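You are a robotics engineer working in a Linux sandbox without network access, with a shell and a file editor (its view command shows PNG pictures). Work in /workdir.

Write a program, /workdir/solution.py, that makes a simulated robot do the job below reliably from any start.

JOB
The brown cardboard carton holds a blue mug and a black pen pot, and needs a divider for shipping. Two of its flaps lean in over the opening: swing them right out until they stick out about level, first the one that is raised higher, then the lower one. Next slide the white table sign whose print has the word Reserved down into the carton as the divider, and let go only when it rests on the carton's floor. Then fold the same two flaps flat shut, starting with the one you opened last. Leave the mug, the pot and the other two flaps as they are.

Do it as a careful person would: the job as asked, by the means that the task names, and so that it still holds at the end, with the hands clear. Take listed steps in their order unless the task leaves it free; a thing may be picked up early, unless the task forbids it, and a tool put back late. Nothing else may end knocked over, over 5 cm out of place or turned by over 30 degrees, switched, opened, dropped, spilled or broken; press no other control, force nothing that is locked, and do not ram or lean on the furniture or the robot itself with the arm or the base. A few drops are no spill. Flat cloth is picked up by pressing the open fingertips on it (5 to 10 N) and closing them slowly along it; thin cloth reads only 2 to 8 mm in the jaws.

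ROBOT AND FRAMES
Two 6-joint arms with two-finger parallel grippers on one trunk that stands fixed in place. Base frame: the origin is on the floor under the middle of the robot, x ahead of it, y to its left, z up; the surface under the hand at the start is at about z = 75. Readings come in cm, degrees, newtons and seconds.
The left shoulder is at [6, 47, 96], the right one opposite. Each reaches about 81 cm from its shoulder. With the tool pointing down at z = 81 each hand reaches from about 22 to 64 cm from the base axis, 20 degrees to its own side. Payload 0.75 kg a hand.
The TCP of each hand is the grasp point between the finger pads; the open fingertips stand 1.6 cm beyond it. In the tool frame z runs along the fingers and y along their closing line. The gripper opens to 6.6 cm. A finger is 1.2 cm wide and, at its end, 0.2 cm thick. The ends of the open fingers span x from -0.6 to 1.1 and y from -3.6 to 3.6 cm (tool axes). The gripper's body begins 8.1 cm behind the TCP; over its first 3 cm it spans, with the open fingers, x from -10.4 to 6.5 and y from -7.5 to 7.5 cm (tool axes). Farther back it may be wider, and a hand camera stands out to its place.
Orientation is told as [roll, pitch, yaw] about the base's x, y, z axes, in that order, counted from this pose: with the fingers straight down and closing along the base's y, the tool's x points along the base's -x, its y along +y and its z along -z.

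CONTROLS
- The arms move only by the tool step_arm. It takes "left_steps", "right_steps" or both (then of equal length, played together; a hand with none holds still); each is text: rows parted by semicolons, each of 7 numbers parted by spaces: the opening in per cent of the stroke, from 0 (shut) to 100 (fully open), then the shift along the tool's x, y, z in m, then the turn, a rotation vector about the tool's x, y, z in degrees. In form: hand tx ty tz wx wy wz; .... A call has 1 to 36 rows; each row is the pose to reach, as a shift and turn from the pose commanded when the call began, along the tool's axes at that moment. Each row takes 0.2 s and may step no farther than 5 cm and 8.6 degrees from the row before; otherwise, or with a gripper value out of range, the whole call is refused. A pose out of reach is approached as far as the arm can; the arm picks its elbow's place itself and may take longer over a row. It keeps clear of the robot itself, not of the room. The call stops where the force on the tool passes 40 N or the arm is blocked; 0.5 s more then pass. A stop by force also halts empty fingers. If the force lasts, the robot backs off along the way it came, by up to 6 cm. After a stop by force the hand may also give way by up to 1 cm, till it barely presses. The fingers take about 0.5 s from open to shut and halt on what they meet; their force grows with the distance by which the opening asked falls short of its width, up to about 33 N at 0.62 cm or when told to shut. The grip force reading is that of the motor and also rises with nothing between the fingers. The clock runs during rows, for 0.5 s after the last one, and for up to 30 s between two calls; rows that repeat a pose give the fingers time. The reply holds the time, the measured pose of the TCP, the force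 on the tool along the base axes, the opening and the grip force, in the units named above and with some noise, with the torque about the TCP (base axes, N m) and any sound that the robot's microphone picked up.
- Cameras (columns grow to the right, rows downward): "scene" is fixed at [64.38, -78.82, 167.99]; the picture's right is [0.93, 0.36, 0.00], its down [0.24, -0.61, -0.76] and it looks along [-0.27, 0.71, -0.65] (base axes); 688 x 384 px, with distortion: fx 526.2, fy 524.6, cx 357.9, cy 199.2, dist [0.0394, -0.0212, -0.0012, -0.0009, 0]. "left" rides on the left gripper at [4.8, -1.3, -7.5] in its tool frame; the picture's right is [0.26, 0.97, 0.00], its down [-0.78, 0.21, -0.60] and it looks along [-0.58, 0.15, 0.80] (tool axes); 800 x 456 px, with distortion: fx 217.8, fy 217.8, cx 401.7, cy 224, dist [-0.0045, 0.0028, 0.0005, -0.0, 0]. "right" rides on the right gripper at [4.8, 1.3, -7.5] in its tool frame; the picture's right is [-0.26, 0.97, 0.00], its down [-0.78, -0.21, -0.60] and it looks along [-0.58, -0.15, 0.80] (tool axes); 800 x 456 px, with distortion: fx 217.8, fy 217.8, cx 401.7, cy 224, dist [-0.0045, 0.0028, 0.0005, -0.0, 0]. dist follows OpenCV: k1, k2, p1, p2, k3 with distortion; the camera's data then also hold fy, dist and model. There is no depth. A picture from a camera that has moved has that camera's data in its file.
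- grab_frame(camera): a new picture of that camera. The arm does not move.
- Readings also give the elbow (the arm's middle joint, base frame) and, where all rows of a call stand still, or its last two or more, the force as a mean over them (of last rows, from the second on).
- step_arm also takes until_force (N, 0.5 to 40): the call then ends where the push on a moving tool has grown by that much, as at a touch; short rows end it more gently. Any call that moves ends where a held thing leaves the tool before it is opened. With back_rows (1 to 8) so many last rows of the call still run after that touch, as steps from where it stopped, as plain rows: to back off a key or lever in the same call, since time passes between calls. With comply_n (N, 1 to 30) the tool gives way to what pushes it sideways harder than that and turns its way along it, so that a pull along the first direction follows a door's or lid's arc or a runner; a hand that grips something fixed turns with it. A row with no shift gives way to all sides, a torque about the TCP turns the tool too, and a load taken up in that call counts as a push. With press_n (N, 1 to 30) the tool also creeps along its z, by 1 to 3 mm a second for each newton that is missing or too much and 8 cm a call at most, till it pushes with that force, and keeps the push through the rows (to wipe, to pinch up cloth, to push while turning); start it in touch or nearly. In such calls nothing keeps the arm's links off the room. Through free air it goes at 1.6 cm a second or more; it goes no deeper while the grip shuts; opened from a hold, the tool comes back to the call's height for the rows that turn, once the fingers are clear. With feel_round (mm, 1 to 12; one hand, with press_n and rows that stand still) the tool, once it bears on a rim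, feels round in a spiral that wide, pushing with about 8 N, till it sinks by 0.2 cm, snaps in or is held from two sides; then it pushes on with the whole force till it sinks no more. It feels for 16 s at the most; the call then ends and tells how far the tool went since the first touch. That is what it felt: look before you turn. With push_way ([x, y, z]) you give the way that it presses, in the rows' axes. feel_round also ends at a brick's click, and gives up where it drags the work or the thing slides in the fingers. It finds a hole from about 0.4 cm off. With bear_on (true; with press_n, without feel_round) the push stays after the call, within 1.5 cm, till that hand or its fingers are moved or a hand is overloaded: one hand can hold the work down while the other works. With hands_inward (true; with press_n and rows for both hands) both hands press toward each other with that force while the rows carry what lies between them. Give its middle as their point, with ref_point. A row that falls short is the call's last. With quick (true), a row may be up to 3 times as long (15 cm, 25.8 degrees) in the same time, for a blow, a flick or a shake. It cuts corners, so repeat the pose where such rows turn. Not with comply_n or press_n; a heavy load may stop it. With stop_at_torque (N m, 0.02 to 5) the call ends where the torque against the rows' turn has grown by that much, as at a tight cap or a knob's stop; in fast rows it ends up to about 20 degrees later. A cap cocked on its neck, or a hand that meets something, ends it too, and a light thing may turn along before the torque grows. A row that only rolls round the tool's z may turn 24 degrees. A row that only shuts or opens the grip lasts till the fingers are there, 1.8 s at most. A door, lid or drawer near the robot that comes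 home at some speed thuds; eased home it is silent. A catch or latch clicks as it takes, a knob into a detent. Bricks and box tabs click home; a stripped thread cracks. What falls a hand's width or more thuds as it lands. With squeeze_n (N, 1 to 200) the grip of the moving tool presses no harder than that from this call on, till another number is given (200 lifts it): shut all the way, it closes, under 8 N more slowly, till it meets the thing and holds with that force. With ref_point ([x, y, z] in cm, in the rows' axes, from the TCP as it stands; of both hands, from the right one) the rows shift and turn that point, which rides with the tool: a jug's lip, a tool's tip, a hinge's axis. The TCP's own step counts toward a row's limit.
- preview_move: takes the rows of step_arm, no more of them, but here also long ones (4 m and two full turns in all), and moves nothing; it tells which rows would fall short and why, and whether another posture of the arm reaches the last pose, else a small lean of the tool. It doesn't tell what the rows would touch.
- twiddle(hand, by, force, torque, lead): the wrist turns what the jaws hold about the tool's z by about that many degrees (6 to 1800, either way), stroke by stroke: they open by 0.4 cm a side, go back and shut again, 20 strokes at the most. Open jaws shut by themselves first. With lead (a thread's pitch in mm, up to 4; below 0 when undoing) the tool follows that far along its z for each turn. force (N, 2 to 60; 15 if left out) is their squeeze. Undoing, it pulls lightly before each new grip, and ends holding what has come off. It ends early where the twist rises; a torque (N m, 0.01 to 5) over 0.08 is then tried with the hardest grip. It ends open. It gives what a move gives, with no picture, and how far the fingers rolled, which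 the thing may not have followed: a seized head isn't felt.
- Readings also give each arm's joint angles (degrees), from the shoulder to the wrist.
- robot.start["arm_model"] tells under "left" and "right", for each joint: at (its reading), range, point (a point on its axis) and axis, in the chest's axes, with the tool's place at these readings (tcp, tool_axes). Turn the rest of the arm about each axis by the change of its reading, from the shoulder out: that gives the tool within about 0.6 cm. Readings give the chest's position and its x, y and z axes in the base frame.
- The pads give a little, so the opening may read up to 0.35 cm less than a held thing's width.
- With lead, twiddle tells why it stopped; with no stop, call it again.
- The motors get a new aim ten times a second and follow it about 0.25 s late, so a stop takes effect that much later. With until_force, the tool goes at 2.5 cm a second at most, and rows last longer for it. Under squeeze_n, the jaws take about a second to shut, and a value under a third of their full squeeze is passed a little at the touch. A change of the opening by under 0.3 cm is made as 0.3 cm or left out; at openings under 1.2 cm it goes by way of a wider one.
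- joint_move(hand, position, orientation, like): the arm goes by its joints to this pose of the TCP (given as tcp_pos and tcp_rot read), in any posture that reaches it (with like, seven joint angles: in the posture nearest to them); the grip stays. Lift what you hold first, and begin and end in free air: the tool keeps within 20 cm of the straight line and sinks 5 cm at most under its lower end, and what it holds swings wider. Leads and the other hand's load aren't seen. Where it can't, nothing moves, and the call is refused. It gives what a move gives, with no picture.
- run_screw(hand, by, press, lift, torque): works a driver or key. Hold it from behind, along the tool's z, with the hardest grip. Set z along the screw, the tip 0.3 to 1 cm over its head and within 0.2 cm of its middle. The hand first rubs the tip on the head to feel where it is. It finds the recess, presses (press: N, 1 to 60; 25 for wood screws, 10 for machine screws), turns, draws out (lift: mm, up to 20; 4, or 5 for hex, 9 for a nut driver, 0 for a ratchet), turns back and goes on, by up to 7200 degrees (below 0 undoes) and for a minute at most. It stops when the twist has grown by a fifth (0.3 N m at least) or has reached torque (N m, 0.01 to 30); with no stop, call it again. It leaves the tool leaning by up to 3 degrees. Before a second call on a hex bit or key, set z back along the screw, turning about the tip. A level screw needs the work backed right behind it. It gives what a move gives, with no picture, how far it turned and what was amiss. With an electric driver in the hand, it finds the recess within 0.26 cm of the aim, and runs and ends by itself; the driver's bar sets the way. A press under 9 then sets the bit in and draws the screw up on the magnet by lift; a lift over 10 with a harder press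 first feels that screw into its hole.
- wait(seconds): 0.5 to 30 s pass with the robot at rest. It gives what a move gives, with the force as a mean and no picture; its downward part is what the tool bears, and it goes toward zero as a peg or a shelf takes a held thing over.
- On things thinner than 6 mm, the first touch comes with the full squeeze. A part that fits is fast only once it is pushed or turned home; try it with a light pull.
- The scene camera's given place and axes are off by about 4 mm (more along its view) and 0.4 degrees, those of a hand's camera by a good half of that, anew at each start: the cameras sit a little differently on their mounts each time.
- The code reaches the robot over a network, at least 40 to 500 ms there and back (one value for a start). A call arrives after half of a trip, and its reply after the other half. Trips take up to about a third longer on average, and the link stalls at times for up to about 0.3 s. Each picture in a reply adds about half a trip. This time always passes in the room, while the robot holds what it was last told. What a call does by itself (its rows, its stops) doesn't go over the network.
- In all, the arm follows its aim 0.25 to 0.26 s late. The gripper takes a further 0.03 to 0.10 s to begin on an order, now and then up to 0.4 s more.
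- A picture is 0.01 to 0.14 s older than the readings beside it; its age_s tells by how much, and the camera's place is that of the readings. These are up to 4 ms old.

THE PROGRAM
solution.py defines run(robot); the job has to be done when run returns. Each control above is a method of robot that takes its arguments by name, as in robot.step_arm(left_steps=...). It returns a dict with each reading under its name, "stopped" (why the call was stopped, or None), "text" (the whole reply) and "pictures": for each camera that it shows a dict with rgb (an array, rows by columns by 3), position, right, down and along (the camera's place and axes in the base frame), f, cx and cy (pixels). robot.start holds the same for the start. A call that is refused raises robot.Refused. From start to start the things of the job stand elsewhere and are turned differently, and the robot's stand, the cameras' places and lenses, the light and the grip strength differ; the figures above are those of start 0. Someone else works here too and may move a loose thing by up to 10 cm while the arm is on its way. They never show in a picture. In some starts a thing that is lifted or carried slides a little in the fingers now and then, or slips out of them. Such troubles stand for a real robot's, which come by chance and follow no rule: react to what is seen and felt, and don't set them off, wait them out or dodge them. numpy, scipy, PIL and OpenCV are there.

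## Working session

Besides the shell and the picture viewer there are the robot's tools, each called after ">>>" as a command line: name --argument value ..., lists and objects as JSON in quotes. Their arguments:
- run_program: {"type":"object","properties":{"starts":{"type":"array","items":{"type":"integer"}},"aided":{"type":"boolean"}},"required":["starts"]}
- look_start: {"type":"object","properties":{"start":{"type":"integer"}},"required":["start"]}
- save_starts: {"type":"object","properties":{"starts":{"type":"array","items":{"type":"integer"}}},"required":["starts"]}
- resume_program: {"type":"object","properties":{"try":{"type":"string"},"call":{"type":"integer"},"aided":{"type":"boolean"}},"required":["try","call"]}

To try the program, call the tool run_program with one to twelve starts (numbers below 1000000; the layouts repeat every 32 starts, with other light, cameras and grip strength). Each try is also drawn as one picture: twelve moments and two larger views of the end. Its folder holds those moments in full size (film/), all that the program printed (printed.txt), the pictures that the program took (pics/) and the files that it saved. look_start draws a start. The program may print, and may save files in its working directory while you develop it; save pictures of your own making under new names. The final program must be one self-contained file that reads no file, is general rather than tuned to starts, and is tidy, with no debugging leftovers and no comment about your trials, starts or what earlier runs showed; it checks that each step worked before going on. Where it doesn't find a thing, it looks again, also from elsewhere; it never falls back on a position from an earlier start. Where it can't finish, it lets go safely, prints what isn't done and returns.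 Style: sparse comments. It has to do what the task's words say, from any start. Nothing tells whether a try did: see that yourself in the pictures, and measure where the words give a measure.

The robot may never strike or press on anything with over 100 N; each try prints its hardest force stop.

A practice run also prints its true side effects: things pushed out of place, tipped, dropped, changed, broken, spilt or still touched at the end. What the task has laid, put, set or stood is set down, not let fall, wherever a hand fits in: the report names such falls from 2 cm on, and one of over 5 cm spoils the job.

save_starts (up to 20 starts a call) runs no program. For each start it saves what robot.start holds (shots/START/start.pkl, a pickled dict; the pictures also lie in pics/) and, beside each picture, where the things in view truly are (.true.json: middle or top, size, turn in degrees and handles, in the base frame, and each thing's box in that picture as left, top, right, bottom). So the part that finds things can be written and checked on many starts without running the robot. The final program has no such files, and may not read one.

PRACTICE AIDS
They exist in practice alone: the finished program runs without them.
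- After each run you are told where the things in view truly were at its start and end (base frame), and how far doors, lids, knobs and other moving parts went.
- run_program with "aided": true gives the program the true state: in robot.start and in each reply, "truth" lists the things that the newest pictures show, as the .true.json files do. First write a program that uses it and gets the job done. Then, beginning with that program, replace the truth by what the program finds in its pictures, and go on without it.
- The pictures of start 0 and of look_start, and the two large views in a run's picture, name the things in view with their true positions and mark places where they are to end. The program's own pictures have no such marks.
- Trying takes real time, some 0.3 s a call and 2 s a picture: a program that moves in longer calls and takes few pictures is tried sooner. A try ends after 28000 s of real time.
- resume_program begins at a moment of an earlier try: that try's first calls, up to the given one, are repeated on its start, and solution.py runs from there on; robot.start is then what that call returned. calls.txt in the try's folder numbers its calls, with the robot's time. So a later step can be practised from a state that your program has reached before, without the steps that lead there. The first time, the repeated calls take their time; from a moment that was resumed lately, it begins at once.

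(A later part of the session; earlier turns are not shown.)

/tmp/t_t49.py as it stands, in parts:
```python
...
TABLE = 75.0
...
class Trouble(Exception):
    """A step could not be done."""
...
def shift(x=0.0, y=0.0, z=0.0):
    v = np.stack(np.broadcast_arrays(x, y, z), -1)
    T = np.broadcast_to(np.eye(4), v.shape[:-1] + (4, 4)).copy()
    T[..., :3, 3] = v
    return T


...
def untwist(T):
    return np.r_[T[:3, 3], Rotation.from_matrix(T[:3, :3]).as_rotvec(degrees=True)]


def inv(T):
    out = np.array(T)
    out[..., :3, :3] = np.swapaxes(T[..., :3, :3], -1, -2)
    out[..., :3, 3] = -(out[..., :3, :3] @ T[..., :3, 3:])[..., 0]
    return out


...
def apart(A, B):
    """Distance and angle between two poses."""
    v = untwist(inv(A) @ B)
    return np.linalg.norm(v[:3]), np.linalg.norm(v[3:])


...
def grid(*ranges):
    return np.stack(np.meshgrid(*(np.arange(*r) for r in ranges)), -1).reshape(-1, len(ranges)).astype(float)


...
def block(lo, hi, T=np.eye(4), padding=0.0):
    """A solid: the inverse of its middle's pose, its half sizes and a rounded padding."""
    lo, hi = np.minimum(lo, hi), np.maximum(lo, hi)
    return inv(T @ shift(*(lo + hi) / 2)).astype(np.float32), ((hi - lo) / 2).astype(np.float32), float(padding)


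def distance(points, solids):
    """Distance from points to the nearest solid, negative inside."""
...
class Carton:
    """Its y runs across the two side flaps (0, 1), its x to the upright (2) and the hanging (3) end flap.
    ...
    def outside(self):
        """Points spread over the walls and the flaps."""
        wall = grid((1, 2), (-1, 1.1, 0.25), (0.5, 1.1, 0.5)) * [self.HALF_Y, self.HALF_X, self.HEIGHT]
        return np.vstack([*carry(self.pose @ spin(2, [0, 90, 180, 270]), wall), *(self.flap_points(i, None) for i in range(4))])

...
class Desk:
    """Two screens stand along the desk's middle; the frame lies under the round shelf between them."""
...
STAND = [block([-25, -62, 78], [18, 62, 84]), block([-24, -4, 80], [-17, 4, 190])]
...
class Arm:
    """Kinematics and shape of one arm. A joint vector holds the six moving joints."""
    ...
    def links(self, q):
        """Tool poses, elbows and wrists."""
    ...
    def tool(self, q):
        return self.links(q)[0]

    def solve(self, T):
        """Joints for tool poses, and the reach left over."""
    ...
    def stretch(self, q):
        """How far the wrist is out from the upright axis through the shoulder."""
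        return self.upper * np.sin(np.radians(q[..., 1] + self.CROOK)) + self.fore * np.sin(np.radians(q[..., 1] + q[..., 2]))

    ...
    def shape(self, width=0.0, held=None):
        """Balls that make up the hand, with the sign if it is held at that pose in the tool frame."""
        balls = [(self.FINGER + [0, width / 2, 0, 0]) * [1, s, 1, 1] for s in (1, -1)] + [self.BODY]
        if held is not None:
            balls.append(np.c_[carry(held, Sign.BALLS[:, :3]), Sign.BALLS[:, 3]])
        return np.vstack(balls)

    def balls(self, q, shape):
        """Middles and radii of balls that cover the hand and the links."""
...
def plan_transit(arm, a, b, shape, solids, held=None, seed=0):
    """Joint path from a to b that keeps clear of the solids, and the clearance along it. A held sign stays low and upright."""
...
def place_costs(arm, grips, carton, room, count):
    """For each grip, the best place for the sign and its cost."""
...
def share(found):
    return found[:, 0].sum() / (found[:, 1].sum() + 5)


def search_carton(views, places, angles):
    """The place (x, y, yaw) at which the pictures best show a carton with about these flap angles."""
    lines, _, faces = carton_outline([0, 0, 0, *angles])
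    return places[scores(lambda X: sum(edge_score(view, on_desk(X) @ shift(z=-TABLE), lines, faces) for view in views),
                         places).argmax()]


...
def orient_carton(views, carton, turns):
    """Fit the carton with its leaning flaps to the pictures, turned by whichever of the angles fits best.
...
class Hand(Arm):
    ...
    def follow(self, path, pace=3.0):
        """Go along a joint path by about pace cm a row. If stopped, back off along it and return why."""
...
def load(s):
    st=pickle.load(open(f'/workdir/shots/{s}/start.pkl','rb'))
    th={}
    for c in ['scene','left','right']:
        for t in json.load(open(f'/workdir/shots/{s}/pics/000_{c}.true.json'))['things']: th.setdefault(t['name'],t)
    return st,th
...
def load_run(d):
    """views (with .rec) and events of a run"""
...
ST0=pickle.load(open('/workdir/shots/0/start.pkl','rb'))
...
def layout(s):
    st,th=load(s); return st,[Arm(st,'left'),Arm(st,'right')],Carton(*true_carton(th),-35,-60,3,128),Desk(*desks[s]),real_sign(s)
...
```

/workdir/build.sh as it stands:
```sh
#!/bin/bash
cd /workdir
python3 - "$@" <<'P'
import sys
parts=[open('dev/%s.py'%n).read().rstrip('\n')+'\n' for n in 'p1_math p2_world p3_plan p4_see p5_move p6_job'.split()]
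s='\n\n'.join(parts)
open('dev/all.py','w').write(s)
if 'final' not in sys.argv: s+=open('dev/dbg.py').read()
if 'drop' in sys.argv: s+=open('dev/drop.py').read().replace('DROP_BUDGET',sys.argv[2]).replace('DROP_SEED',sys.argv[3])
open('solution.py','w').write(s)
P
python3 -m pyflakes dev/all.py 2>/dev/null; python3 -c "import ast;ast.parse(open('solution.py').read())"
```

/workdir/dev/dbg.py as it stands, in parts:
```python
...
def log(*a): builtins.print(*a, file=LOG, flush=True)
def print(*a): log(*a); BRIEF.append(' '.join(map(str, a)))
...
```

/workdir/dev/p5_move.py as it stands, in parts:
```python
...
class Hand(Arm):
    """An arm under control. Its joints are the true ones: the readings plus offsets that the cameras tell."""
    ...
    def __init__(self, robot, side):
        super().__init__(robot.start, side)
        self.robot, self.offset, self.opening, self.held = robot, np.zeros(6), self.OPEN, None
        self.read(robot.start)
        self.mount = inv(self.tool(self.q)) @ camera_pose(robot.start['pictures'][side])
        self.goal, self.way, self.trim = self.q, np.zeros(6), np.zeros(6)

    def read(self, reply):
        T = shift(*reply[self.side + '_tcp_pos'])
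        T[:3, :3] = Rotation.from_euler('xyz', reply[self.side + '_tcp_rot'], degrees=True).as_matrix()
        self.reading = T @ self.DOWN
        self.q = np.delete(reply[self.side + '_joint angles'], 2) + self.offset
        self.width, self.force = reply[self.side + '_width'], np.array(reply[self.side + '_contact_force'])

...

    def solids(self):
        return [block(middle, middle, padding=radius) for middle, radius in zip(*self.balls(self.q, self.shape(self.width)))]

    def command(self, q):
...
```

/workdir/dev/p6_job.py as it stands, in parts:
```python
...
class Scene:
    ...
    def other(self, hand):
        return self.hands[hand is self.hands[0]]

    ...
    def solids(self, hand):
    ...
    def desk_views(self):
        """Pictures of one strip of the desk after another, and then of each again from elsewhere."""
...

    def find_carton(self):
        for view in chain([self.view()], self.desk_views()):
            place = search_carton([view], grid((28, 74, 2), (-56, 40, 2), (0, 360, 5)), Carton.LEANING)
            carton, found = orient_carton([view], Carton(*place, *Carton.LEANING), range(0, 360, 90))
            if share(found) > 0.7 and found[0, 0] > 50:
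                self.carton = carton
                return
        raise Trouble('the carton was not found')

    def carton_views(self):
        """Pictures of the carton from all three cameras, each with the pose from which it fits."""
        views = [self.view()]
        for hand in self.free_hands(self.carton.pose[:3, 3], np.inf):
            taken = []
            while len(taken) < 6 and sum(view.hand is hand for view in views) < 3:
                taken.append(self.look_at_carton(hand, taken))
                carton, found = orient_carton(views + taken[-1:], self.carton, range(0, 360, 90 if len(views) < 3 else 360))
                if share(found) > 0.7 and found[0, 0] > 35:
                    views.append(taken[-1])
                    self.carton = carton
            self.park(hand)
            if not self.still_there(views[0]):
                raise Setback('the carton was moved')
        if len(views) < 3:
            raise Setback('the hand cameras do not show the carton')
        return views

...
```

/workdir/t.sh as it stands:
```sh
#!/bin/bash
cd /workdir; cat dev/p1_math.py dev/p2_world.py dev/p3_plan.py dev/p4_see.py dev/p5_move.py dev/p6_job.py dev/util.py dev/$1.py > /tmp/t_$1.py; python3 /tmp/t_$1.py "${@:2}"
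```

View /tmp/m.png

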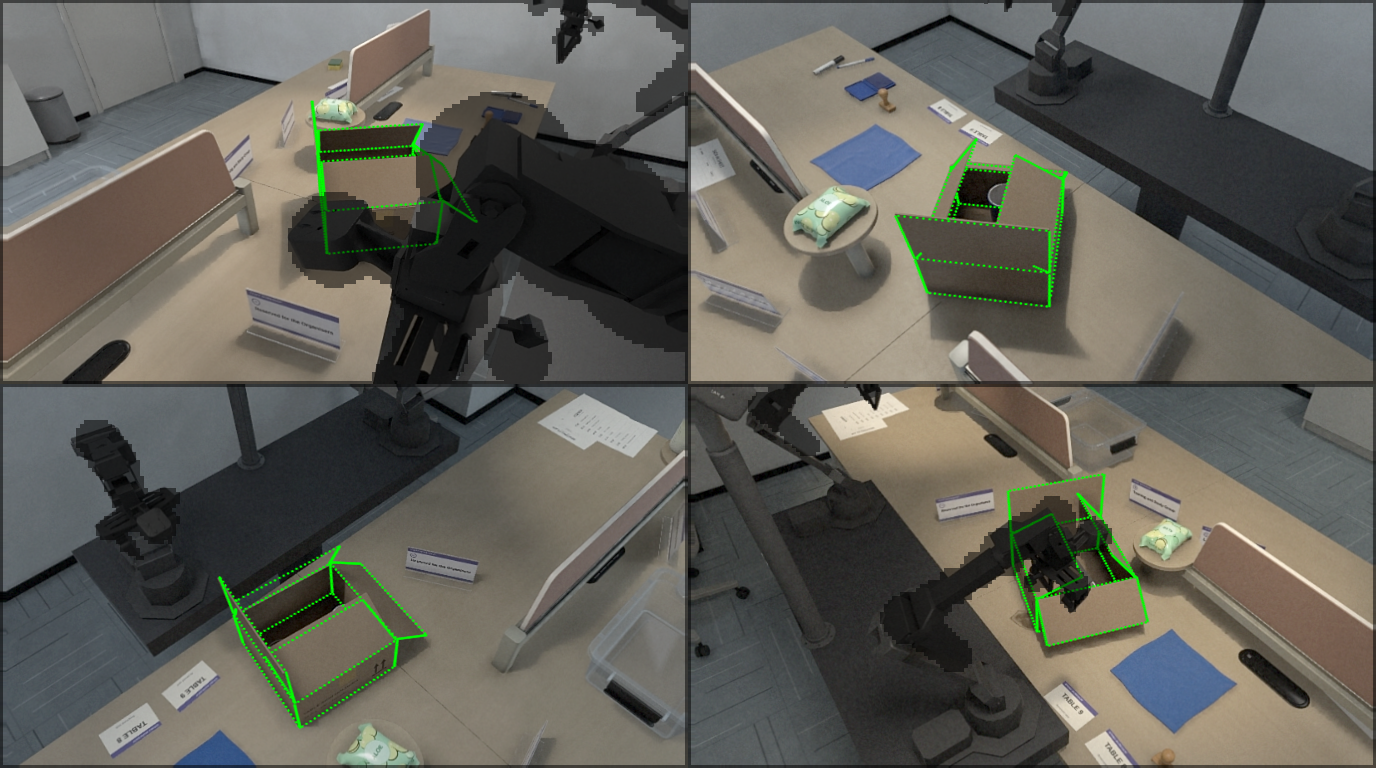

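```bash
cd /workdir && cat > dev/t50.py <<'E'
import re
cams={}
for f in sorted(glob.glob('runs/*/pics/000_scene.json')+glob.glob('shots/*/pics/000_scene.json')):
    s=int(re.search(r'(?:start|shots/)(\d+)',f).group(1)); cams[s]=json.load(open(f))
pickle.dump(cams,open('dev/cams.pkl','wb'))
print(len(cams))
for s,j in sorted(cams.items()): print(s,np.round(j['position']).astype(int),end='; ')
E
./t.sh t50; grep -n PARK dev/p*.py
```

```text
54
0 [ 64 -79 168]; 1 [ 72 -61 165]; 2 [ 91  66 158]; 3 [ 31 -97 168]; 4 [ 51 -69 148]; 5 [ 94 -34 167]; 6 [ 21  37 183]; 7 [111  46 155]; 8 [112 -21 172]; 9 [ -6 -23 184]; 10 [ 45 -62 166]; 11 [ 45 -58 170]; 12 [100  58 155]; 13 [ -20 -106  194]; 14 [ 55 -61 154]; 15 [  8  47 161]; 16 [ 91 -45 159]; 17 [  0 -39 182]; 18 [155   3 164]; 19 [ 72  55 171]; 20 [ 55  76 196]; 21 [ 65 -48 177]; 22 [106 -45 142]; 23 [ 80  94 177]; 24 [-37 -41 150]; 25 [108  31 153]; 26 [ 75  74 199]; 27 [ 13  57 158]; 28 [ 79 -84 165]; 29 [ 24 -67 199]; 30 [102 -68 197]; 31 [128 122 192]; 32 [ 71 -50 194]; 33 [155   5 222]; 34 [106  63 148]; 35 [ 76 -60 143]; 36 [ 62 -99 162]; 37 [ 74 -38 174]; 38 [ 75  66 160]; 39 [ 87  45 173]; 47 [ 73  59 162]; 48 [ 94 -51 153]; 50 [116   9 158]; 51 [ 43 101 233]; 53 [ 68 -42 177]; 54 [ 75 -45 171]; 55 [ 95  41 170]; 58 [ 33  95 186]; 59 [100  38 168]; 60 [ 43 -62 142]; 61 [ 76 -28 182]; 63 [ 97  64 156]; 82 [118  21 152]; 91 [ 18  69 148]; dev/p5_move.py:5:    PARK = np.array([-10.0, -35.0, 100.0, 0.0, 110.0, -10.0])
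dev/p6_job.py:47:        if self.carton and np.abs(other.goal - other.offset - Hand.PARK).max() > 10:
dev/p6_job.py:59:            self.go(hand, Hand.PARK + hand.offset)
```

```bash
cd /workdir && cat > dev/t51.py <<'E'
cams=pickle.load(open('dev/cams.pkl','rb'))
st,arms,_,_,_=layout(0)
def hidden(arm,q,eye,P):
    m,r=arm.balls(np.array(q,float),arm.shape()); d=P-eye; L=np.linalg.norm(d,axis=1); d/=L[:,None]
    v=m-eye; t=np.clip(d@v.T,0,L[:,None]); return (np.linalg.norm(v[None]-t[...,None]*d[:,None],axis=-1)<r+0.5).any(1)
C=[[-10,-35,100,0,110,-10],[-50,-35,100,0,110,-10],[-90,-35,100,0,110,-10],[-50,-20,125,0,75,-10],[-90,-20,125,0,75,-10],[-10,-50,60,0,60,-10],[-10,-45,135,0,80,-10]]
for q in C:
    T,e,w=arms[0].links(np.array(q,float)); print(q,'tcp',T[:3,3].round(),'elbow',e.round(),'wrist',w.round(),'stretch %.0f'%arms[0].stretch(np.array(q,float)))
print(arms[0].lo,arms[0].hi)
area=grid((30,71,8),(-55,56,8),(80,100,12))
for s,j in sorted(cams.items()):
    _,_,c,_,sg=layout(s%32); eye=np.array(j['position'])
    H=np.array([[hidden(a,q,eye,c.outside()).mean() for q in C] for a in arms]); A=np.array([[hidden(a,q,eye,area).mean() for q in C] for a in arms])
    if H[:,0].max()>0.03 or A[:,0].max()>0.1: k=A[:,0].argmax(); print(s,eye.round(),'carton',(100*H[k]).round().astype(int),'area',(100*A[k]).round().astype(int))
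E
./t.sh t51
```

```text
[-10, -35, 100, 0, 110, -10] tcp [ 22.  50. 117.] elbow [ -6.  45. 124.] wrist [ 21.  50. 137.] stretch 15
[-50, -35, 100, 0, 110, -10] tcp [ 17.  60. 117.] elbow [ -2.  38. 124.] wrist [ 16.  58. 137.] stretch 15
[-90, -35, 100, 0, 110, -10] tcp [  6.  64. 117.] elbow [  6.  35. 124.] wrist [  6.  62. 137.] stretch 15
[-50, -20, 125, 0, 75, -10] tcp [22. 66. 98.] elbow [  3.  43. 126.] wrist [ 22.  66. 118.] stretch 24
[-90, -20, 125, 0, 75, -10] tcp [ 6. 71. 98.] elbow [  6.  42. 126.] wrist [  6.  71. 118.] stretch 24
[-10, -50, 60, 0, 60, -10] tcp [ 11.  48. 156.] elbow [-13.  44. 120.] wrist [ -8.  45. 149.] stretch -14
[-10, -45, 135, 0, 80, -10] tcp [ 22.  50. 102.] elbow [-11.  44. 121.] wrist [ 19.  49. 121.] stretch 13
[-167.   -96.    23.2 -167.    12.  -167. ] [167.  62. 155. 167. 120. 167.]
3 [ 31. -97. 168.] carton [25  0  0  0  0  0  6] area [4 0 0 1 0 0 2]
13 [ -20. -106.  194.] carton [46 40  9 13  0  0 19] area [26 20 10 12  1 12 12]
17 [ -0. -39. 182.] carton [15  0  0  0  0  0  7] area [7 0 0 0 0 0 4]
24 [-37. -41. 150.] carton [43 51 55 40 39 46 38] area [17 23 20 17 15 20 15]
27 [ 13.  57. 158.] carton [0 0 0 0 0 0 0] area [21  1  0  0  0  0  7]
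91 [ 18.  69. 148.] carton [45  0  0  0  0  0  0] area [52  5  0  0  0  0  7]
```

```bash
cd /workdir && python3 - <<'E'
s=open('dev/p6_job.py').read()
a=s.index("    def find_carton"); b=s.index("    def carton_views")
s=s[:a]+'''    def find_carton(self):
        """Find the carton in the scene camera's picture, or else in two pictures that agree."""
        earlier = []
        for view in chain([self.view()], self.desk_views()):
            place = search_carton([view], grid((28, 74, 2), (-56, 40, 2), (0, 360, 5)), Carton.LEANING)
            carton, found = orient_carton([view], Carton(*place, *Carton.LEANING), range(0, 360, 90))
            alike = [other for other in earlier if np.less(apart(other.pose, carton.pose), (7, 10)).all()]
            if alike or (view.hand is None and share(found) > 0.7 and found[0, 0] > 35):
                self.carton = (alike + [carton])[0]
                return
            if share(found) > 0.55:
                earlier.append(carton)
        raise Trouble('the carton was not found')

'''+s[b:]
s=s.replace("np.abs(other.goal - other.offset - Hand.PARK).max() > 10:\n            solids += other.solids()","np.abs(other.goal - other.offset - other.rest).max() > 10:\n            solids += other.solids(other.q)")
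s=s.replace("Hand.PARK + hand.offset","hand.rest + hand.offset")
open('dev/p6_job.py','w').write(s)
s=open('dev/p5_move.py').read()
s=s.replace("    PARK = np.array([-10.0, -35.0, 100.0, 0.0, 110.0, -10.0])\n","    PARKED = np.array([[turn, -35.0, 100.0, 0.0, 110.0, -10.0] for turn in (-10, -50, -85)])\n")
s=s.replace('''        self.goal, self.way, self.trim = self.q, np.zeros(6), np.zeros(6)

''','''        self.goal, self.way, self.trim = self.q, np.zeros(6), np.zeros(6)
        self.rest = self.out_of_view(robot.start['pictures']['scene']['position'])

''',1)
s=s.replace('''    def solids(self):
        return [block(middle, middle, padding=radius) for middle, radius in zip(*self.balls(self.q, self.shape(self.width)))]
''','''    def solids(self, q):
        return [block(middle, middle, padding=radius) for middle, radius in zip(*self.balls(q, self.shape(self.width)))]

    def out_of_view(self, eye):
        """The parked posture that hides little of the desk from that eye."""
        rays = np.linspace(grid((30, 71, 8), (-55, 56, 8), (TABLE + 5, TABLE + 25, 12)), eye, 60)
        hidden = [(distance(rays, self.solids(q)).min(0) < 0.5).mean() for q in self.PARKED]
        return self.PARKED[np.argmin(np.add(hidden, [0, 0.025, 0.05]))]
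''')
open('dev/p5_move.py','w').write(s)
E
grep -n "PARK\|\.solids()" dev/p5_move.py dev/p6_job.py | grep -i "park\|hand\.\|other" ; cat > dev/t52.py <<'E'
cams=pickle.load(open('dev/cams.pkl','rb'))
class R: start=ST0
hs=[Hand(R,'left'),Hand(R,'right')]
for s,j in sorted(cams.items()):
    r=[h.out_of_view(j['position'])[0] for h in hs]
    if r!=[-10,-10]: print(s,r)
E
./t.sh t52; ./build.sh drop 1 7
```

```text
dev/p5_move.py:5:    PARKED = np.array([[turn, -35.0, 100.0, 0.0, 110.0, -10.0] for turn in (-10, -50, -85)])
dev/p5_move.py:35:        hidden = [(distance(rays, self.solids(q)).min(0) < 0.5).mean() for q in self.PARKED]
dev/p5_move.py:36:        return self.PARKED[np.argmin(np.add(hidden, [0, 0.025, 0.05]))]
3 [np.float64(-10.0), np.float64(-50.0)]
13 [np.float64(-10.0), np.float64(-85.0)]
15 [np.float64(-50.0), np.float64(-10.0)]
17 [np.float64(-10.0), np.float64(-50.0)]
27 [np.float64(-50.0), np.float64(-10.0)]
91 [np.float64(-85.0), np.float64(-10.0)]
```

>>> run_program --starts '[91,61,13,93,77,88]' --aided true

```text
start 91: the program ran to its end; ended at 752 s after 262 calls; force stops 0; side effects: none; picture: runs/022_start91/film.png
truly, at the start (base frame, cm): carton near flap middle [64.0, -24.6, 94.0], turned to -35.1 degrees (shut -90.0, open 104.0); carton far flap middle [53.2, -9.2, 91.9], turned to -60.2 degrees (shut -90.0, open 72.0); table sign middle [54.4, 27.5, 80.4], turned 7.0 degrees; carton room flap middle [42.3, -27.1, 85.0], turned to 128.2 degrees (shut -90.0, open 128.0); mug middle [49.2, -20.1, 80.1], turned 125.0 degrees
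truly, at the end (base frame, cm): carton near flap middle [62.9, -22.6, 88.5], turned to -90.0 degrees (shut -90.0, open 104.0); carton far flap middle [54.4, -10.3, 88.5], turned to -90.0 degrees (shut -90.0, open 72.0); table sign middle [58.3, -17.2, 80.8], turned -62.0 degrees; place card middle [30.4, -54.0, 75.1], turned -85.0 degrees; carton room flap middle [42.9, -27.3, 84.9], turned to 129.2 degrees (shut -90.0, open 128.0)
truly, parts that move: carton near flap turns from -90 (shut) to 104 (open) degrees: -35.1 at the start, -90 to 100.1 on the way, -90 at the end; carton far flap turns from -90 (shut) to 72 (open) degrees: -60.2 at the start, -90 to 149.9 on the way, -90 at the end; carton room flap turns from -90 (shut) to 128 (open) degrees: 128.2 at the start, 128.2 to 129.2 on the way, 129.2 at the end; back leaf of the table 9 card turns from 0 (shut) to 180 (open) degrees: -0 at the start, -0 to -0 on the way, -0 at the end; carton wall flap turns from -90 (shut) to 3 (open) degrees: 3 at the start, 2.9 to 3.1 on the way, 2.9 at the end
slide | slide | f0>99 | f1>99 | pick | DROP at 114 in carton frame [  -4.   35.   19.   17.    4. -119.] -> [-10.3  35.5   1.1] tilt 105 | hand_over | Setback: the left arm was stopped: DROPPED. | pick | hand_over | set_down | f1>-90 | f0>-89 | slide | 262 calls 752 s, 357 MB, cpu 236 s

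start 61: the program ran to its end; ended at 526 s after 200 calls; force stops 0; side effects: none; picture: runs/022_start61/film.png
truly, at the start (base frame, cm): carton near flap middle [45.1, 0.1, 94.0], turned to -35.1 degrees (shut -90.0, open 104.0); carton far flap middle [48.9, -18.3, 91.9], turned to -60.2 degrees (shut -90.0, open 72.0); table sign middle [55.6, 29.0, 80.4], turned -96.0 degrees; carton wall flap middle [33.0, -13.1, 96.6], turned to 3.0 degrees (shut -90.0, open 3.0); pen pot middle [37.9, -12.1, 80.3], turned -168.0 degrees; open carton middle [47.2, -10.1, 82.0], turned -168.0 degrees; mug middle [56.9, -9.9, 80.1], turned -78.0 degrees; place card middle [30.0, -43.6, 75.1], turned -85.0 degrees; carton room flap middle [66.0, -6.1, 85.0], turned to 128.2 degrees (shut -90.0, open 128.0)
truly, at the end (base frame, cm): carton near flap middle [45.7, -2.8, 88.5], turned to -90.0 degrees (shut -90.0, open 104.0); carton far flap middle [48.7, -17.4, 88.5], turned to -90.0 degrees (shut -90.0, open 72.0); table sign middle [46.8, -9.4, 80.8], turned -77.0 degrees; place card middle [30.0, -43.6, 75.1], turned -85.0 degrees; carton wall flap middle [33.0, -13.1, 96.6], turned to 3.1 degrees (shut -90.0, open 3.0); place card middle [30.0, -60.6, 75.1], turned -92.0 degrees
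truly, parts that move: carton near flap turns from -90 (shut) to 104 (open) degrees: -35.1 at the start, -90 to 100.8 on the way, -90 at the end; carton far flap turns from -90 (shut) to 72 (open) degrees: -60.2 at the start, -90 to 98.6 on the way, -90 at the end; carton wall flap turns from -90 (shut) to 3 (open) degrees: 3 at the start, 3 to 3.1 on the way, 3.1 at the end; carton room flap turns from -90 (shut) to 128 (open) degrees: 128.2 at the start, 128.2 to 128.9 on the way, 128.9 at the end; right cable flap turns from 0 (shut) to 100 (open) degrees: -0 at the start, -0 to -0 on the way, -0 at the end
f0>100 | f1>99 | pick | DROP at 94 in carton frame [   9.  -37.   12.    7.   -4. -161.] -> [  6.3 -39.5   5.4] tilt 0 | hand_over | Setback: the left arm was stopped: DROPPED. | pick | set_down | f1>-90 | f0>-88 | 200 calls 526 s, 353 MB, cpu 163 s

start 13: the program ran to its end; ended at 983 s after 343 calls; force stops 0; side effects: none; picture: runs/022_start13/film.png
truly, at the start (base frame, cm): carton near flap middle [59.5, -21.1, 94.0], turned to -35.1 degrees (shut -90.0, open 104.0); carton far flap middle [41.6, -15.3, 91.9], turned to -60.2 degrees (shut -90.0, open 72.0); table sign middle [39.9, 30.5, 80.4], turned -17.0 degrees; carton wall flap middle [54.1, -4.1, 96.6], turned to 3.0 degrees (shut -90.0, open 3.0); rubber stamp middle [33.0, -77.0, 78.9], turned -90.0 degrees; pen pot middle [52.6, -8.9, 80.3], turned 72.0 degrees; place card middle [25.0, -68.2, 75.1], turned -92.0 degrees; ink pad middle [26.4, -92.0, 75.6], turned -90.0 degrees; ink pad lid middle [33.9, -92.0, 75.5], turned to 178.0 degrees (shut 0.0, open 178.0); open carton middle [49.6, -17.9, 82.0], turned 72.0 degrees; mug middle [44.9, -26.4, 80.1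], turned 162.0 degrees
truly, at the end (base frame, cm): carton near flap middle [56.0, -20.4, 88.5], turned to -90.0 degrees (shut -90.0, open 104.0); carton far flap middle [42.1, -14.9, 88.5], turned to -90.0 degrees (shut -90.0, open 72.0); table sign middle [47.8, -17.3, 80.8], turned 161.0 degrees
truly, parts that move: carton near flap turns from -90 (shut) to 104 (open) degrees: -35.1 at the start, -90 to 98.7 on the way, -90 at the end; carton far flap turns from -90 (shut) to 72 (open) degrees: -60.2 at the start, -90 to 97.7 on the way, -90 at the end; carton wall flap turns from -90 (shut) to 3 (open) degrees: 3 at the start, 3 to 3.1 on the way, 3.1 at the end; ink pad lid turns from 0 (shut) to 178 (open) degrees: 178 at the start, 178 to 178 on the way, 178 at the end; carton room flap turns from -90 (shut) to 128 (open) degrees: 128.2 at the start, 128.2 to 129.7 on the way, 129.7 at the end; left cable flap turns from 0 (shut) to 100 (open) degrees: -0 at the start, -0 to -0 on the way, -0 at the end; back leaf of the table 9 card turns from 0 (shut) to 180 (open) degrees: -0 at the start, -0 to -0 on the way, -0 at the end; back leaf of the table 8 card turns from 0 (shut) to 180 (open) degrees: -0 at the start, -0 to -0 on the way, -0 at the end
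slide | slide | f0>40 | slide | slide | f0>99 | f1>98 | pick | DROP at 161 in carton frame [ -0.   0.  11.  -7.   0. -92.] -> [-2.5  0.1  5.8] tilt 0 | set_down | Setback: the left arm was stopped: DROPPED. | pick | set_down | f1>2 | f1>-90 | f0>-90 | slide | slide | 343 calls 984 s, 415 MB, cpu 375 s

start 93: the program ran to its end; ended at 518 s after 206 calls; force stops 1, the hardest at 40 N; side effects: none; picture: runs/022_start93/film.png
truly, at the start (base frame, cm): carton near flap middle [45.1, 0.1, 94.0], turned to -35.1 degrees (shut -90.0, open 104.0); carton far flap middle [48.9, -18.3, 91.9], turned to -60.2 degrees (shut -90.0, open 72.0); table sign middle [55.6, 29.0, 80.4], turned -96.0 degrees; carton wall flap middle [33.0, -13.1, 96.6], turned to 3.0 degrees (shut -90.0, open 3.0); pen pot middle [37.9, -12.1, 80.3], turned -168.0 degrees; open carton middle [47.2, -10.1, 82.0], turned -168.0 degrees; place card middle [30.0, -43.6, 75.1], turned -85.0 degrees; back leaf of the table 9 card middle [30.0, -43.6, 75.0], turned to -0.0 degrees (shut 0.0, open 180.0); mug middle [56.9, -9.9, 80.1], turned -78.0 degrees; carton room flap middle [66.0, -6.1, 85.0], turned to 128.2 degrees (shut -90.0, open 128.0)
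truly, at the end (base frame, cm): carton near flap middle [45.7, -2.8, 88.5], turned to -90.0 degrees (shut -90.0, open 104.0); carton far flap middle [48.8, -17.4, 88.5], turned to -90.0 degrees (shut -90.0, open 72.0); table sign middle [47.3, -9.3, 80.8], turned -77.0 degrees; place card middle [30.0, -43.6, 75.1], turned -85.0 degrees; carton wall flap middle [33.0, -13.1, 96.6], turned to 3.1 degrees (shut -90.0, open 3.0); place card middle [30.0, -60.6, 75.1], turned -92.0 degrees
truly, parts that move: carton near flap turns from -90 (shut) to 104 (open) degrees: -35.1 at the start, -90 to 98.5 on the way, -90 at the end; carton far flap turns from -90 (shut) to 72 (open) degrees: -60.2 at the start, -90 to 97.7 on the way, -90 at the end; carton wall flap turns from -90 (shut) to 3 (open) degrees: 3 at the start, 3 to 3.1 on the way, 3.1 at the end; back leaf of the table 9 card turns from 0 (shut) to 180 (open) degrees: -0 at the start, -0 to -0 on the way, -0 at the end; carton room flap turns from -90 (shut) to 128 (open) degrees: 128.2 at the start, 128.2 to 128.9 on the way, 128.9 at the end; right cable flap turns from 0 (shut) to 100 (open) degrees: -0 at the start, -0 to -0 on the way, -0 at the end
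f0>98 | f1>96 | pick | !! 84 step_arm ['stopped in row 15 (left hand): the force on the tool passed its limit at 40 N (the readings are from after t | set_down | Setback: the left arm was stopped: stopped in row 15 (left hand): the force on the tool passed its limit at 40 N (the readings are from after the stop); the commanded pose is now the measured one. | DROP at 98 in carton frame [  1.  -1.   4.  -2.   2. -86.] -> [-0.3 -0.3  5.8] tilt 0 | set_down | Setback: the left arm was stopped: DROPPED. | pick | set_down | f1>-89 | f0>-89 | 206 calls 518 s, 353 MB, cpu 165 s

start 77: the program ran to its end; ended at 989 s after 318 calls; force stops 0; side effects: none; picture: runs/022_start77/film.png
truly, at the start (base frame, cm): carton near flap middle [59.5, -21.1, 94.0], turned to -35.1 degrees (shut -90.0, open 104.0); carton far flap middle [41.6, -15.3, 91.9], turned to -60.2 degrees (shut -90.0, open 72.0); table sign middle [39.9, 30.5, 80.4], turned -17.0 degrees; carton wall flap middle [54.1, -4.1, 96.6], turned to 3.0 degrees (shut -90.0, open 3.0); carton room flap middle [43.6, -36.1, 85.0], turned to 128.2 degrees (shut -90.0, open 128.0); mug middle [44.9, -26.4, 80.1], turned 162.0 degrees; open carton middle [49.6, -17.9, 82.0], turned 72.0 degrees; place card middle [25.0, -51.2, 75.1], turned -85.0 degrees
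truly, at the end (base frame, cm): carton near flap middle [56.3, -19.5, 88.5], turned to -90.0 degrees (shut -90.0, open 104.0); carton far flap middle [42.1, -14.6, 88.5], turned to -90.0 degrees (shut -90.0, open 72.0); table sign middle [48.7, -16.8, 80.8], turned 161.0 degrees; carton room flap middle [43.0, -35.1, 84.9], turned to 129.8 degrees (shut -90.0, open 128.0); place card middle [25.0, -51.2, 75.1], turned -85.0 degrees
truly, parts that move: carton near flap turns from -90 (shut) to 104 (open) degrees: -35.1 at the start, -90 to 100.2 on the way, -90 at the end; carton far flap turns from -90 (shut) to 72 (open) degrees: -60.2 at the start, -90 to 97.5 on the way, -90 at the end; carton wall flap turns from -90 (shut) to 3 (open) degrees: 3 at the start, 3 to 3.1 on the way, 3.1 at the end; carton room flap turns from -90 (shut) to 128 (open) degrees: 128.2 at the start, 128.2 to 129.8 on the way, 129.8 at the end; back leaf of the table 9 card turns from 0 (shut) to 180 (open) degrees: -0 at the start, -0 to -0 on the way, -0 at the end; left cable flap turns from 0 (shut) to 100 (open) degrees: -0 at the start, -0 to -0 on the way, -0 at the end; back leaf of the table 8 card turns from 0 (shut) to 180 (open) degrees: -0 at the start, -0 to -0 on the way, -0 at the end; right cable flap turns from 0 (shut) to 100 (open) degrees: -0 at the start, -0 to -0 on the way, -0 at the end
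slide | slide | f0>47 | slide | slide | f0>99 | f1>97 | pick | DROP at 157 in carton frame [34. 10. 21.  3.  3.  1.] -> [32.4 22.6  1.4] tilt 103 | set_down | Setback: the left arm was stopped: DROPPED. | pick | hand_over | set_down | f1>-3 | f1>-90 | f0>-89 | slide | slide | 318 calls 988 s, 333 MB, cpu 306 s

start 88: the program ran to its end; ended at 1053 s after 346 calls; force stops 0; side effects: none; picture: runs/022_start88/film.png
truly, at the start (base frame, cm): carton near flap middle [59.2, -38.5, 94.0], turned to -35.1 degrees (shut -90.0, open 104.0); carton far flap middle [40.4, -38.4, 91.9], turned to -60.2 degrees (shut -90.0, open 72.0); table sign middle [35.4, 14.7, 80.4], turned 179.0 degrees; carton wall flap middle [48.9, -23.9, 96.6], turned to 3.0 degrees (shut -90.0, open 3.0); carton room flap middle [48.7, -57.7, 85.0], turned to 128.2 degrees (shut -90.0, open 128.0); open carton middle [48.8, -38.5, 82.0], turned 90.0 degrees
truly, at the end (base frame, cm): carton near flap middle [55.8, -39.3, 88.5], turned to -90.0 degrees (shut -90.0, open 104.0); carton far flap middle [40.8, -38.7, 88.5], turned to -90.0 degrees (shut -90.0, open 72.0); carton room flap middle [47.5, -58.0, 84.8], turned to 130.9 degrees (shut -90.0, open 128.0); carton wall flap middle [49.0, -24.4, 96.6], turned to 3.4 degrees (shut -90.0, open 3.0)
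truly, parts that move: carton near flap turns from -90 (shut) to 104 (open) degrees: -35.1 at the start, -90 to 98.5 on the way, -90 at the end; carton far flap turns from -90 (shut) to 72 (open) degrees: -60.2 at the start, -90 to 98.5 on the way, -90 at the end; carton wall flap turns from -90 (shut) to 3 (open) degrees: 3 at the start, 3 to 3.4 on the way, 3.4 at the end; carton room flap turns from -90 (shut) to 128 (open) degrees: 128.2 at the start, 128.2 to 130.9 on the way, 130.9 at the end; left cable flap turns from 0 (shut) to 100 (open) degrees: -0 at the start, -0 to -0 on the way, -0 at the end; back leaf of the table 9 card turns from 0 (shut) to 180 (open) degrees: -0 at the start, -0 to -0 on the way, -0 at the end
slide | slide | f0>50 | slide | slide | f0>98 | f1>98 | pick | hand_over | DROP at 197 in carton frame [ 25.   3.  29. -17.  -0. 102.] -> [28.2  2.7  5.4] tilt 0 | set_down | Setback: the right arm was stopped: DROPPED. | pick | set_down | f1>-90 | f0>-90 | slide | slide | slide | 346 calls 1052 s, 326 MB, cpu 381 s
```

```bash
cd /workdir && cat dev/brief.sh; dev/brief.sh 022_start93 66 100; echo; dev/brief.sh 022_start91 96 150 | cut -c1-200; sed -n 80,90p runs/022_start93/calls.txt | cut -c1-200
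```

```text
#!/bin/bash
# brief.sh RUN [from] [to] [pattern of extra lines to keep]
awk -v a=${2:-0} -v b=${3:-9999} '{ if ($1 ~ /^[0-9]+$/) n=$1; if (n>=a && n<=b) print }' /workdir/runs/$1/log.txt | grep -v "^        \(${4:-track\|place_costs\|orient\|plan_\|room\|fit_sign}\)" | sed -e 's/ C \[[^]]*\]//' -e 's/ \[[0-9]*s [0-9]*MB\]//' | cut -c1-200
  67  195s inspect_sign(0,)  dC [-0.2  0.3 -0. ] true [98.5, 97.6, 3.0, 128.4]
  67  195s see_sign()  dC [-0.2  0.3 -0. ] true [98.5, 97.6, 3.0, 128.4] dS [ 0.1 -0.4 -0. ] yaw -0 tilt 0/0
        edge_aside 0.20 0.18
  74  212s take()  dC [-0.2  0.3 -0. ] true [98.5, 97.6, 3.0, 128.4] dS [ 0.1 -0.4 -0. ] yaw -0 tilt 0/0
  77  216s pick()  dC [-0.2  0.3 -0. ] true [96.0, 97.6, 3.0, 128.4] dS [-0.1 -0.4  0.1] yaw -0 tilt 1/1
  81  225s see_held()  dC [-0.2  0.3 -0. ] true [96.0, 97.6, 3.0, 128.4] dS [0.2 0.4 0.1] yaw 0 tilt 1/0
!! 84 step_arm ['stopped in row 15 (left hand): the force on the tool passed its limit at 40 N (the readings are from after t
  86  241s set_down() raised dC [-0.2  0.3 -0. ] true [96.0, 97.6, 3.0, 128.4] dS [-0.4  0.6  0.6] yaw 0 tilt 3/3
Setback: the left arm was stopped: stopped in row 15 (left hand): the force on the tool passed its limit at 40 N (the readings are from after the stop); the commanded pose is now the measured one.
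  90  246s see_carton()  dC [-0.3  0.3  0. ] true [96.0, 97.6, 3.0, 128.4] dS [-0.4  0.6  0.8] yaw 0 tilt 3/3
  90  246s recover()  dC [-0.3  0.3  0. ] true [96.0, 97.6, 3.0, 128.4] dS [-0.4  0.6  0.8] yaw 0 tilt 3/3
  94  256s see_held()  dC [-0.3  0.3  0. ] true [96.0, 97.6, 3.0, 128.4] dS [-0.1  0.3  0.1] yaw 1 tilt 3/3
DROP at 98 in carton frame [  1.  -1.   4.  -2.   2. -86.] -> [-0.3 -0.3  5.8] tilt 0
  99  274s set_down() raised dC [-0.3  0.3  0. ] true [96.0, 97.6, 3.0, 128.4] dS [-1.2  0.5  4. ] yaw 1 tilt 3/0
Setback: the left arm was stopped: DROPPED.

  97  295s see_carton(1,)  dC [ 0.6 -0.3 -0.1] true [99.7, 99.2, 3.0, 128.6] dS [ 1.   0.3 -0. ] yaw -1 tilt 0/0
  97  295s stroke(1, 95)  dC [ 0.6 -0.3 -0.1] true [99.7, 99.2, 3.0, 128.6] dS [ 1.   0.3 -0. ] yaw -1 tilt 0/0
        word_match 0.62
 101  309s inspect_sign(0,)  dC [ 0.6 -0.3 -0.1] true [99.7, 99.2, 3.0, 128.6]
 101  309s see_sign()  dC [ 0.6 -0.3 -0.1] true [99.7, 99.2, 3.0, 128.6] dS [ 0.9  0.3 -0. ] yaw -1 tilt 0/0
        edge_aside -0.60 0.27
 109  331s take()  dC [ 0.6 -0.3 -0.1] true [99.7, 99.2, 3.0, 128.6] dS [ 0.9  0.2 -0. ] yaw -0 tilt 0/0
 112  334s pick()  dC [ 0.6 -0.3 -0.1] true [99.7, 99.2, 3.0, 128.6] dS [ 1.  -0.4 -0. ] yaw -0 tilt 1/1
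!! 113 step_arm ['heard: thud']
DROP at 114 in carton frame [  -4.   35.   19.   17.    4. -119.] -> [-10.3  35.5   1.1] tilt 105
 115  346s hand_over() raised dC [ 0.6 -0.3 -0.1] true [99.7, 149.9, 3.0, 128.6] dS [ 4.9  2.  23.3] yaw 4 tilt 15/105
Setback: the left arm was stopped: DROPPED.
 124  365s see_carton(0,)  dC [ 0.6 -0.3 -0.6] true [99.7, 149.9, 3.0, 128.6]
 141  405s see_carton(1,)  dC [ 0.5 -0.6 -0.4] true [99.7, 149.9, 3.0, 128.6]
 150  426s see_carton(2,)  dC [ 0.5 -0.4 -0.4] true [99.7, 149.9, 3.0, 128.6]
80 225.2 s grab_frame
81 225.3 s grab_frame
82 225.6 s grab_frame
83 233.0 s step_arm
84 239.0 s step_arm
85 240.6 s step_arm
86 241.4 s joint_move
87 245.2 s step_arm
88 246.4 s step_arm
89 246.5 s grab_frame
90 246.6 s grab_frame
```

```bash
cd /workdir && cat dev/t47.py; cat > dev/t53.py <<'E'
V,E=load_run('022_start93')
for v in V:
    if 78<=v['n']<=94: print(v['n'],v['cam'],v['q'][0].round(),v['q'][1].round(),untwist(v['sign']).round())
e=[e for e in E if e['n']==86][0]; print(e['q'],e['offsets'],untwist(e['held'][0]))
a=Arm(ST0,'left'); print(a.links(e['q'][0]))
print(e['carton'],e['desk'][:2,3])
E
./t.sh t53; ./t.sh t47 022_start93 80 90; ls runs/022_start93/film
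```

```text
V,E=load_run(sys.argv[1]); a,b=int(sys.argv[2]),int(sys.argv[3])
vs=[v for v in V if a<=v['n']<=b]; hs=[v for v in vs if v['cam']!='scene']+[v for v in vs if v['cam']=='scene'][:1]
print([(v['n'],v['cam']) for v in hs])
ims=[cv2.resize(bright(make_view(v).rgb),(640,365)) for v in hs[:9]]
while len(ims)%3: ims.append(0*ims[0])
cv2.imwrite('/tmp/m.png',np.vstack([np.hstack(ims[k:k+3]) for k in range(0,len(ims),3)]))
80 right [ 5. 52. 46. 10. 83. 88.] [ 79.  47.  58. -71.  25.  69.] [61. 30. 78.  1.  0. 84.]
81 scene [ 5. 52. 46. 10. 83. 88.] [ 79.  47.  58. -71.  25.  69.] [61. 30. 78.  1.  0. 84.]
82 scene [ 5. 52. 46. 10. 83. 88.] [ 79.  47.  58. -71.  25.  69.] [62. 31. 78.  1. -0. 84.]
89 right [ 18.  47.  35.   6.  94. 140.] [ 18. -29.  84.  13.  96.  -7.] [ 63.  21.  88.   3.   0. 121.]
90 scene [ 18.  47.  35.   6.  94. 140.] [ 18. -29.  84.  13.  96.  -7.] [ 63.  21.  88.   3.   0. 121.]
93 right [ 18.  47.  35.   6.  94. 140.] [42. 35. 58. 16. 30. -4.] [ 63.  21.  88.   3.   0. 121.]
94 scene [ 18.  47.  35.   6.  94. 140.] [42. 35. 58. 16. 30. -4.] [ 63.  21.  88.   3.   0. 121.]
[array([ 18.3,  46.7,  34.6,   6.5,  93.6, 140.1]), array([-10.4, -34.8,  99.7,   2.1, 110.9, -10.8])] [array([-0.7, -0.4, -0.2,  3.1,  0.6, -0.1]), array([-0.9, -0.1, -0.2,  2.2,  1. , -1.1])] [  5.4  -0.4   9.3   0.7 169.6   0.2]
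(array([[ 0.5, -0.9,  0. , 59.7],
       [-0.8, -0.5, -0.1, 26.8],
       [ 0.1,  0. , -1. , 97. ],
       [ 0. ,  0. ,  0. ,  1. ]]), array([ 30.6,  38.8, 112.2]), array([ 58.8,  29.5, 116.8]))
[ 47.   -9.8 191.7  99.4  96.5   3.8 127.5] [ 79.5 -46.9]
[(80, 'right'), (89, 'right'), (81, 'scene')]
00_0s.png
01_53s.png
02_93s.png
03_124s.png
04_162s.png
05_208s.png
06_273s.png
07_333s.png
08_391s.png
09_434s.png
10_472s.png
11_518s.png
```

View /tmp/m.png

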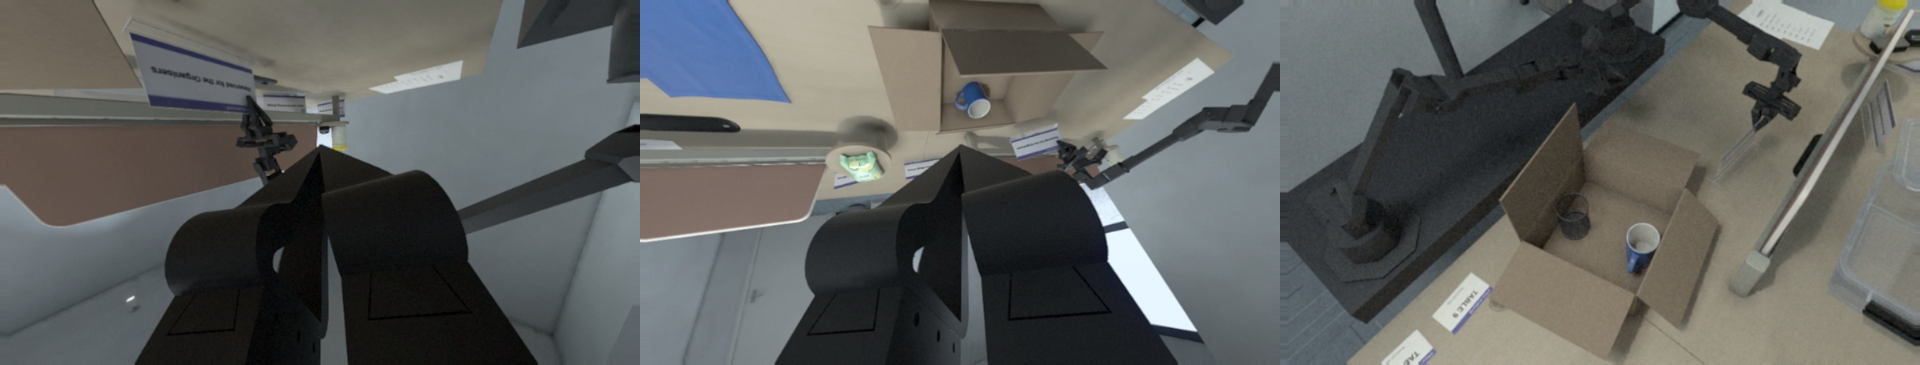

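```bash
cd /workdir && cat resume.sh; cat > dev/t53.py <<'E'
V,E=load_run('022_start93')
e=[e for e in E if e['n']==81][0]; c=Carton(*e['carton']); d=Desk(*e['desk'][:2,3],0); room=STAND+d.solids()
a=Arm(ST0,'left'); held=e['held'][0]
P,C=place_costs(a,inv(held)[None],c,room,3000); b=a.solve(shift(z=4)@P[0]@inv(held))[0]
path,gap=plan_transit(a,e['q'][0],b,a.shape(0.4,held),room+c.solids(),held,0)
for q,g in zip(path[::2],gap[::2]): print(q.round(),a.tool(q)[:3,3].round(),'%.1f'%g,'spare %.1f'%a.solve(a.tool(q))[1])
E
./t.sh t53
```

```text
#!/bin/bash
# resume.sh RUN N  < code using job
cd /workdir; ./build.sh
python3 - "$1" "$2" "$(cat)" <<'P'
import sys,pickle,textwrap
V,E=pickle.load(open(f'runs/{sys.argv[1]}/log.pkl','rb'))
e=[e for e in E if e['n']==int(sys.argv[2])][-1]
st=pickle.load(open('shots/0/start.pkl','rb'))
for c in st['pictures'].values(): c.pop('rgb')
e['start']=st
open('solution.py','a').write('''
EV = pickle.loads(%r)
def _run(robot):
    now, robot.start = robot.start, EV['start']
    job = Job(robot); JOB[:] = [job]
    now = robot.wait(seconds=0.5); robot.truth.update(EV['truth'])
    for h in job.hands: h.read(now); h.goal = h.q
    job.carton, job.sign, job.scene, job.home, job.calibrated = Carton(*EV['carton']), EV['sign'], EV['scene'], EV['home'], True
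    job.desk = Desk(*EV['desk'][:2, 3], np.degrees(np.arctan2(EV['desk'][1, 0], EV['desk'][0, 0]))); job.found = EV.get('found', np.array([-35, -60, 3, 128.]))
    for h, o, held in zip(job.hands, EV['offsets'], EV['held']):
        h.recalibrate(o); h.held = held; h.opening = 0.0 if h.width < 1 else h.width; h.anchor()
%s
''' % (pickle.dumps(e), textwrap.indent(sys.argv[3], '    ')))
P
[ 5. 52. 46. 10. 83. 88.] [62. 38. 86.] 2.7 spare 2.8
[ 8. 49. 46. 11. 83. 93.] [62. 35. 89.] 5.2 spare 2.8
[ 10.  47.  45.  12.  84. 101.] [62. 33. 91.] 5.3 spare 2.7
[ 12.  45.  44.  13.  86. 109.] [61. 31. 94.] 5.1 spare 2.4
[ 14.  43.  42.  15.  88. 117.] [60. 29. 97.] 5.0 spare 2.2
[ 16.  42.  41.  15.  90. 123.] [59. 27. 99.] 5.3 spare 2.0
[ 19.  41.  41.  15.  92. 128.] [ 57.  24. 100.] 4.9 spare 2.0
[ 24.  40.  40.  14.  93. 132.] [ 55.  20. 101.] 5.0 spare 1.9
[ 30.  39.  40.  12.  93. 135.] [ 52.  16. 102.] 4.8 spare 1.9
[ 36.  40.  39.  10.  92. 138.] [ 50.  11. 102.] 5.6 spare 1.7
[ 41.  40.  37.   7.  90. 141.] [ 48.   7. 102.] 5.5 spare 1.5
[ 46.  42.  34.   5.  87. 144.] [ 46.   3. 102.] 4.8 spare 1.2
[ 49.  45.  32.   4.  84. 148.] [ 45.   0. 101.] 4.5 spare 1.0
[ 51.  48.  30.   3.  82. 152.] [45. -2. 99.] 4.5 spare 0.8
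[ 51.  52.  31.   2.  80. 155.] [45. -3. 95.] 3.6 spare 0.9
[ 52.  54.  34.   3.  78. 158.] [44. -2. 90.] 2.8 spare 1.2
```

```bash
cd /workdir && ./resume.sh 022_start93 81 <<'E'
h = job.hands[0]
def send(commands, send=h.send):
    for k in range(0, len(commands), 4):
        r = send(commands[k:k+4]); log('q', h.q.round(), 'tcp', h.tool(h.q)[:3,3].round(), 'F', h.force.round(), r and r[:30])
        if r: return r
h.send = send
for q in ([18,47,35,6,94,140],[19,50,28,6,94,140],[20,52,24,6,94,140],[30,52,24,6,94,140],[30,48,30,6,94,140],[30,40,45,6,94,140]):
    h.follow(np.array([q],float), 2.0); log('--')
E
```

```text
(no output)
```

>>> resume_program --try "022_start93" --call 86 --aided true

```text
start 93: the program ran to its end; ended at 251 s after 10 calls; force stops 1, the hardest at 40 N; side effects: carton flap room was changed; sign is still touched; picture: runs/023_start93/film.png
truly, at the start (base frame, cm): carton near flap middle [45.1, 0.1, 94.0], turned to -35.1 degrees (shut -90.0, open 104.0); carton far flap middle [48.9, -18.3, 91.9], turned to -60.2 degrees (shut -90.0, open 72.0); table sign middle [55.6, 29.0, 80.4], turned -96.0 degrees; carton wall flap middle [33.0, -13.1, 96.6], turned to 3.0 degrees (shut -90.0, open 3.0); pen pot middle [37.9, -12.1, 80.3], turned -168.0 degrees; open carton middle [47.2, -10.1, 82.0], turned -168.0 degrees; place card middle [30.0, -43.6, 75.1], turned -85.0 degrees; back leaf of the table 9 card middle [30.0, -43.6, 75.0], turned to -0.0 degrees (shut 0.0, open 180.0); mug middle [56.9, -9.9, 80.1], turned -78.0 degrees; carton room flap middle [66.0, -6.1, 85.0], turned to 128.2 degrees (shut -90.0, open 128.0)
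truly, at the end (base frame, cm): carton near flap middle [37.0, 9.1, 87.5], turned to 98.0 degrees (shut -90.0, open 104.0); carton far flap middle [51.1, -30.6, 87.6], turned to 97.6 degrees (shut -90.0, open 72.0); table sign middle [55.0, 11.7, 93.6], turned -69.0 degrees; carton top [44.1, -10.7, 75.4], turned -160.0 degrees; carton room flap middle [60.4, -4.9, 83.4], turned to 150.0 degrees (shut -90.0, open 128.0); mug middle [53.6, -9.2, 80.1], turned -71.0 degrees; open carton middle [44.1, -10.7, 82.0], turned -160.0 degrees; carton wall flap middle [30.3, -15.6, 96.6], turned to 3.0 degrees (shut -90.0, open 3.0); pen pot middle [35.1, -13.9, 80.3], turned -161.0 degrees; place card middle [30.0, -43.6, 75.1], turned -85.0 degrees; back leaf of the table 9 card middle [30.0, -43.6, 75.0], turned to -0.0 degrees (shut 0.0, open 180.0); place card middle [30.0, -60.6, 75.1], turned -92.0 degrees
truly, parts that move: carton near flap turns from -90 (shut) to 104 (open) degrees: -35.1 at the start, -35.1 to 98.5 on the way, 98 at the end; carton far flap turns from -90 (shut) to 72 (open) degrees: -60.2 at the start, -60.4 to 97.6 on the way, 97.6 at the end; carton wall flap turns from -90 (shut) to 3 (open) degrees: 3 at the start, 3 to 3 on the way, 3 at the end; back leaf of the table 9 card turns from 0 (shut) to 180 (open) degrees: -0 at the start, -0 to -0 on the way, -0 at the end; carton room flap turns from -90 (shut) to 128 (open) degrees: 128.2 at the start, 128.2 to 150 on the way, 150 at the end; right cable flap turns from 0 (shut) to 100 (open) degrees: -0 at the start, -0 to -0 on the way, -0 at the end
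 | 10 calls 251 s, 96 MB, cpu 1 s
```

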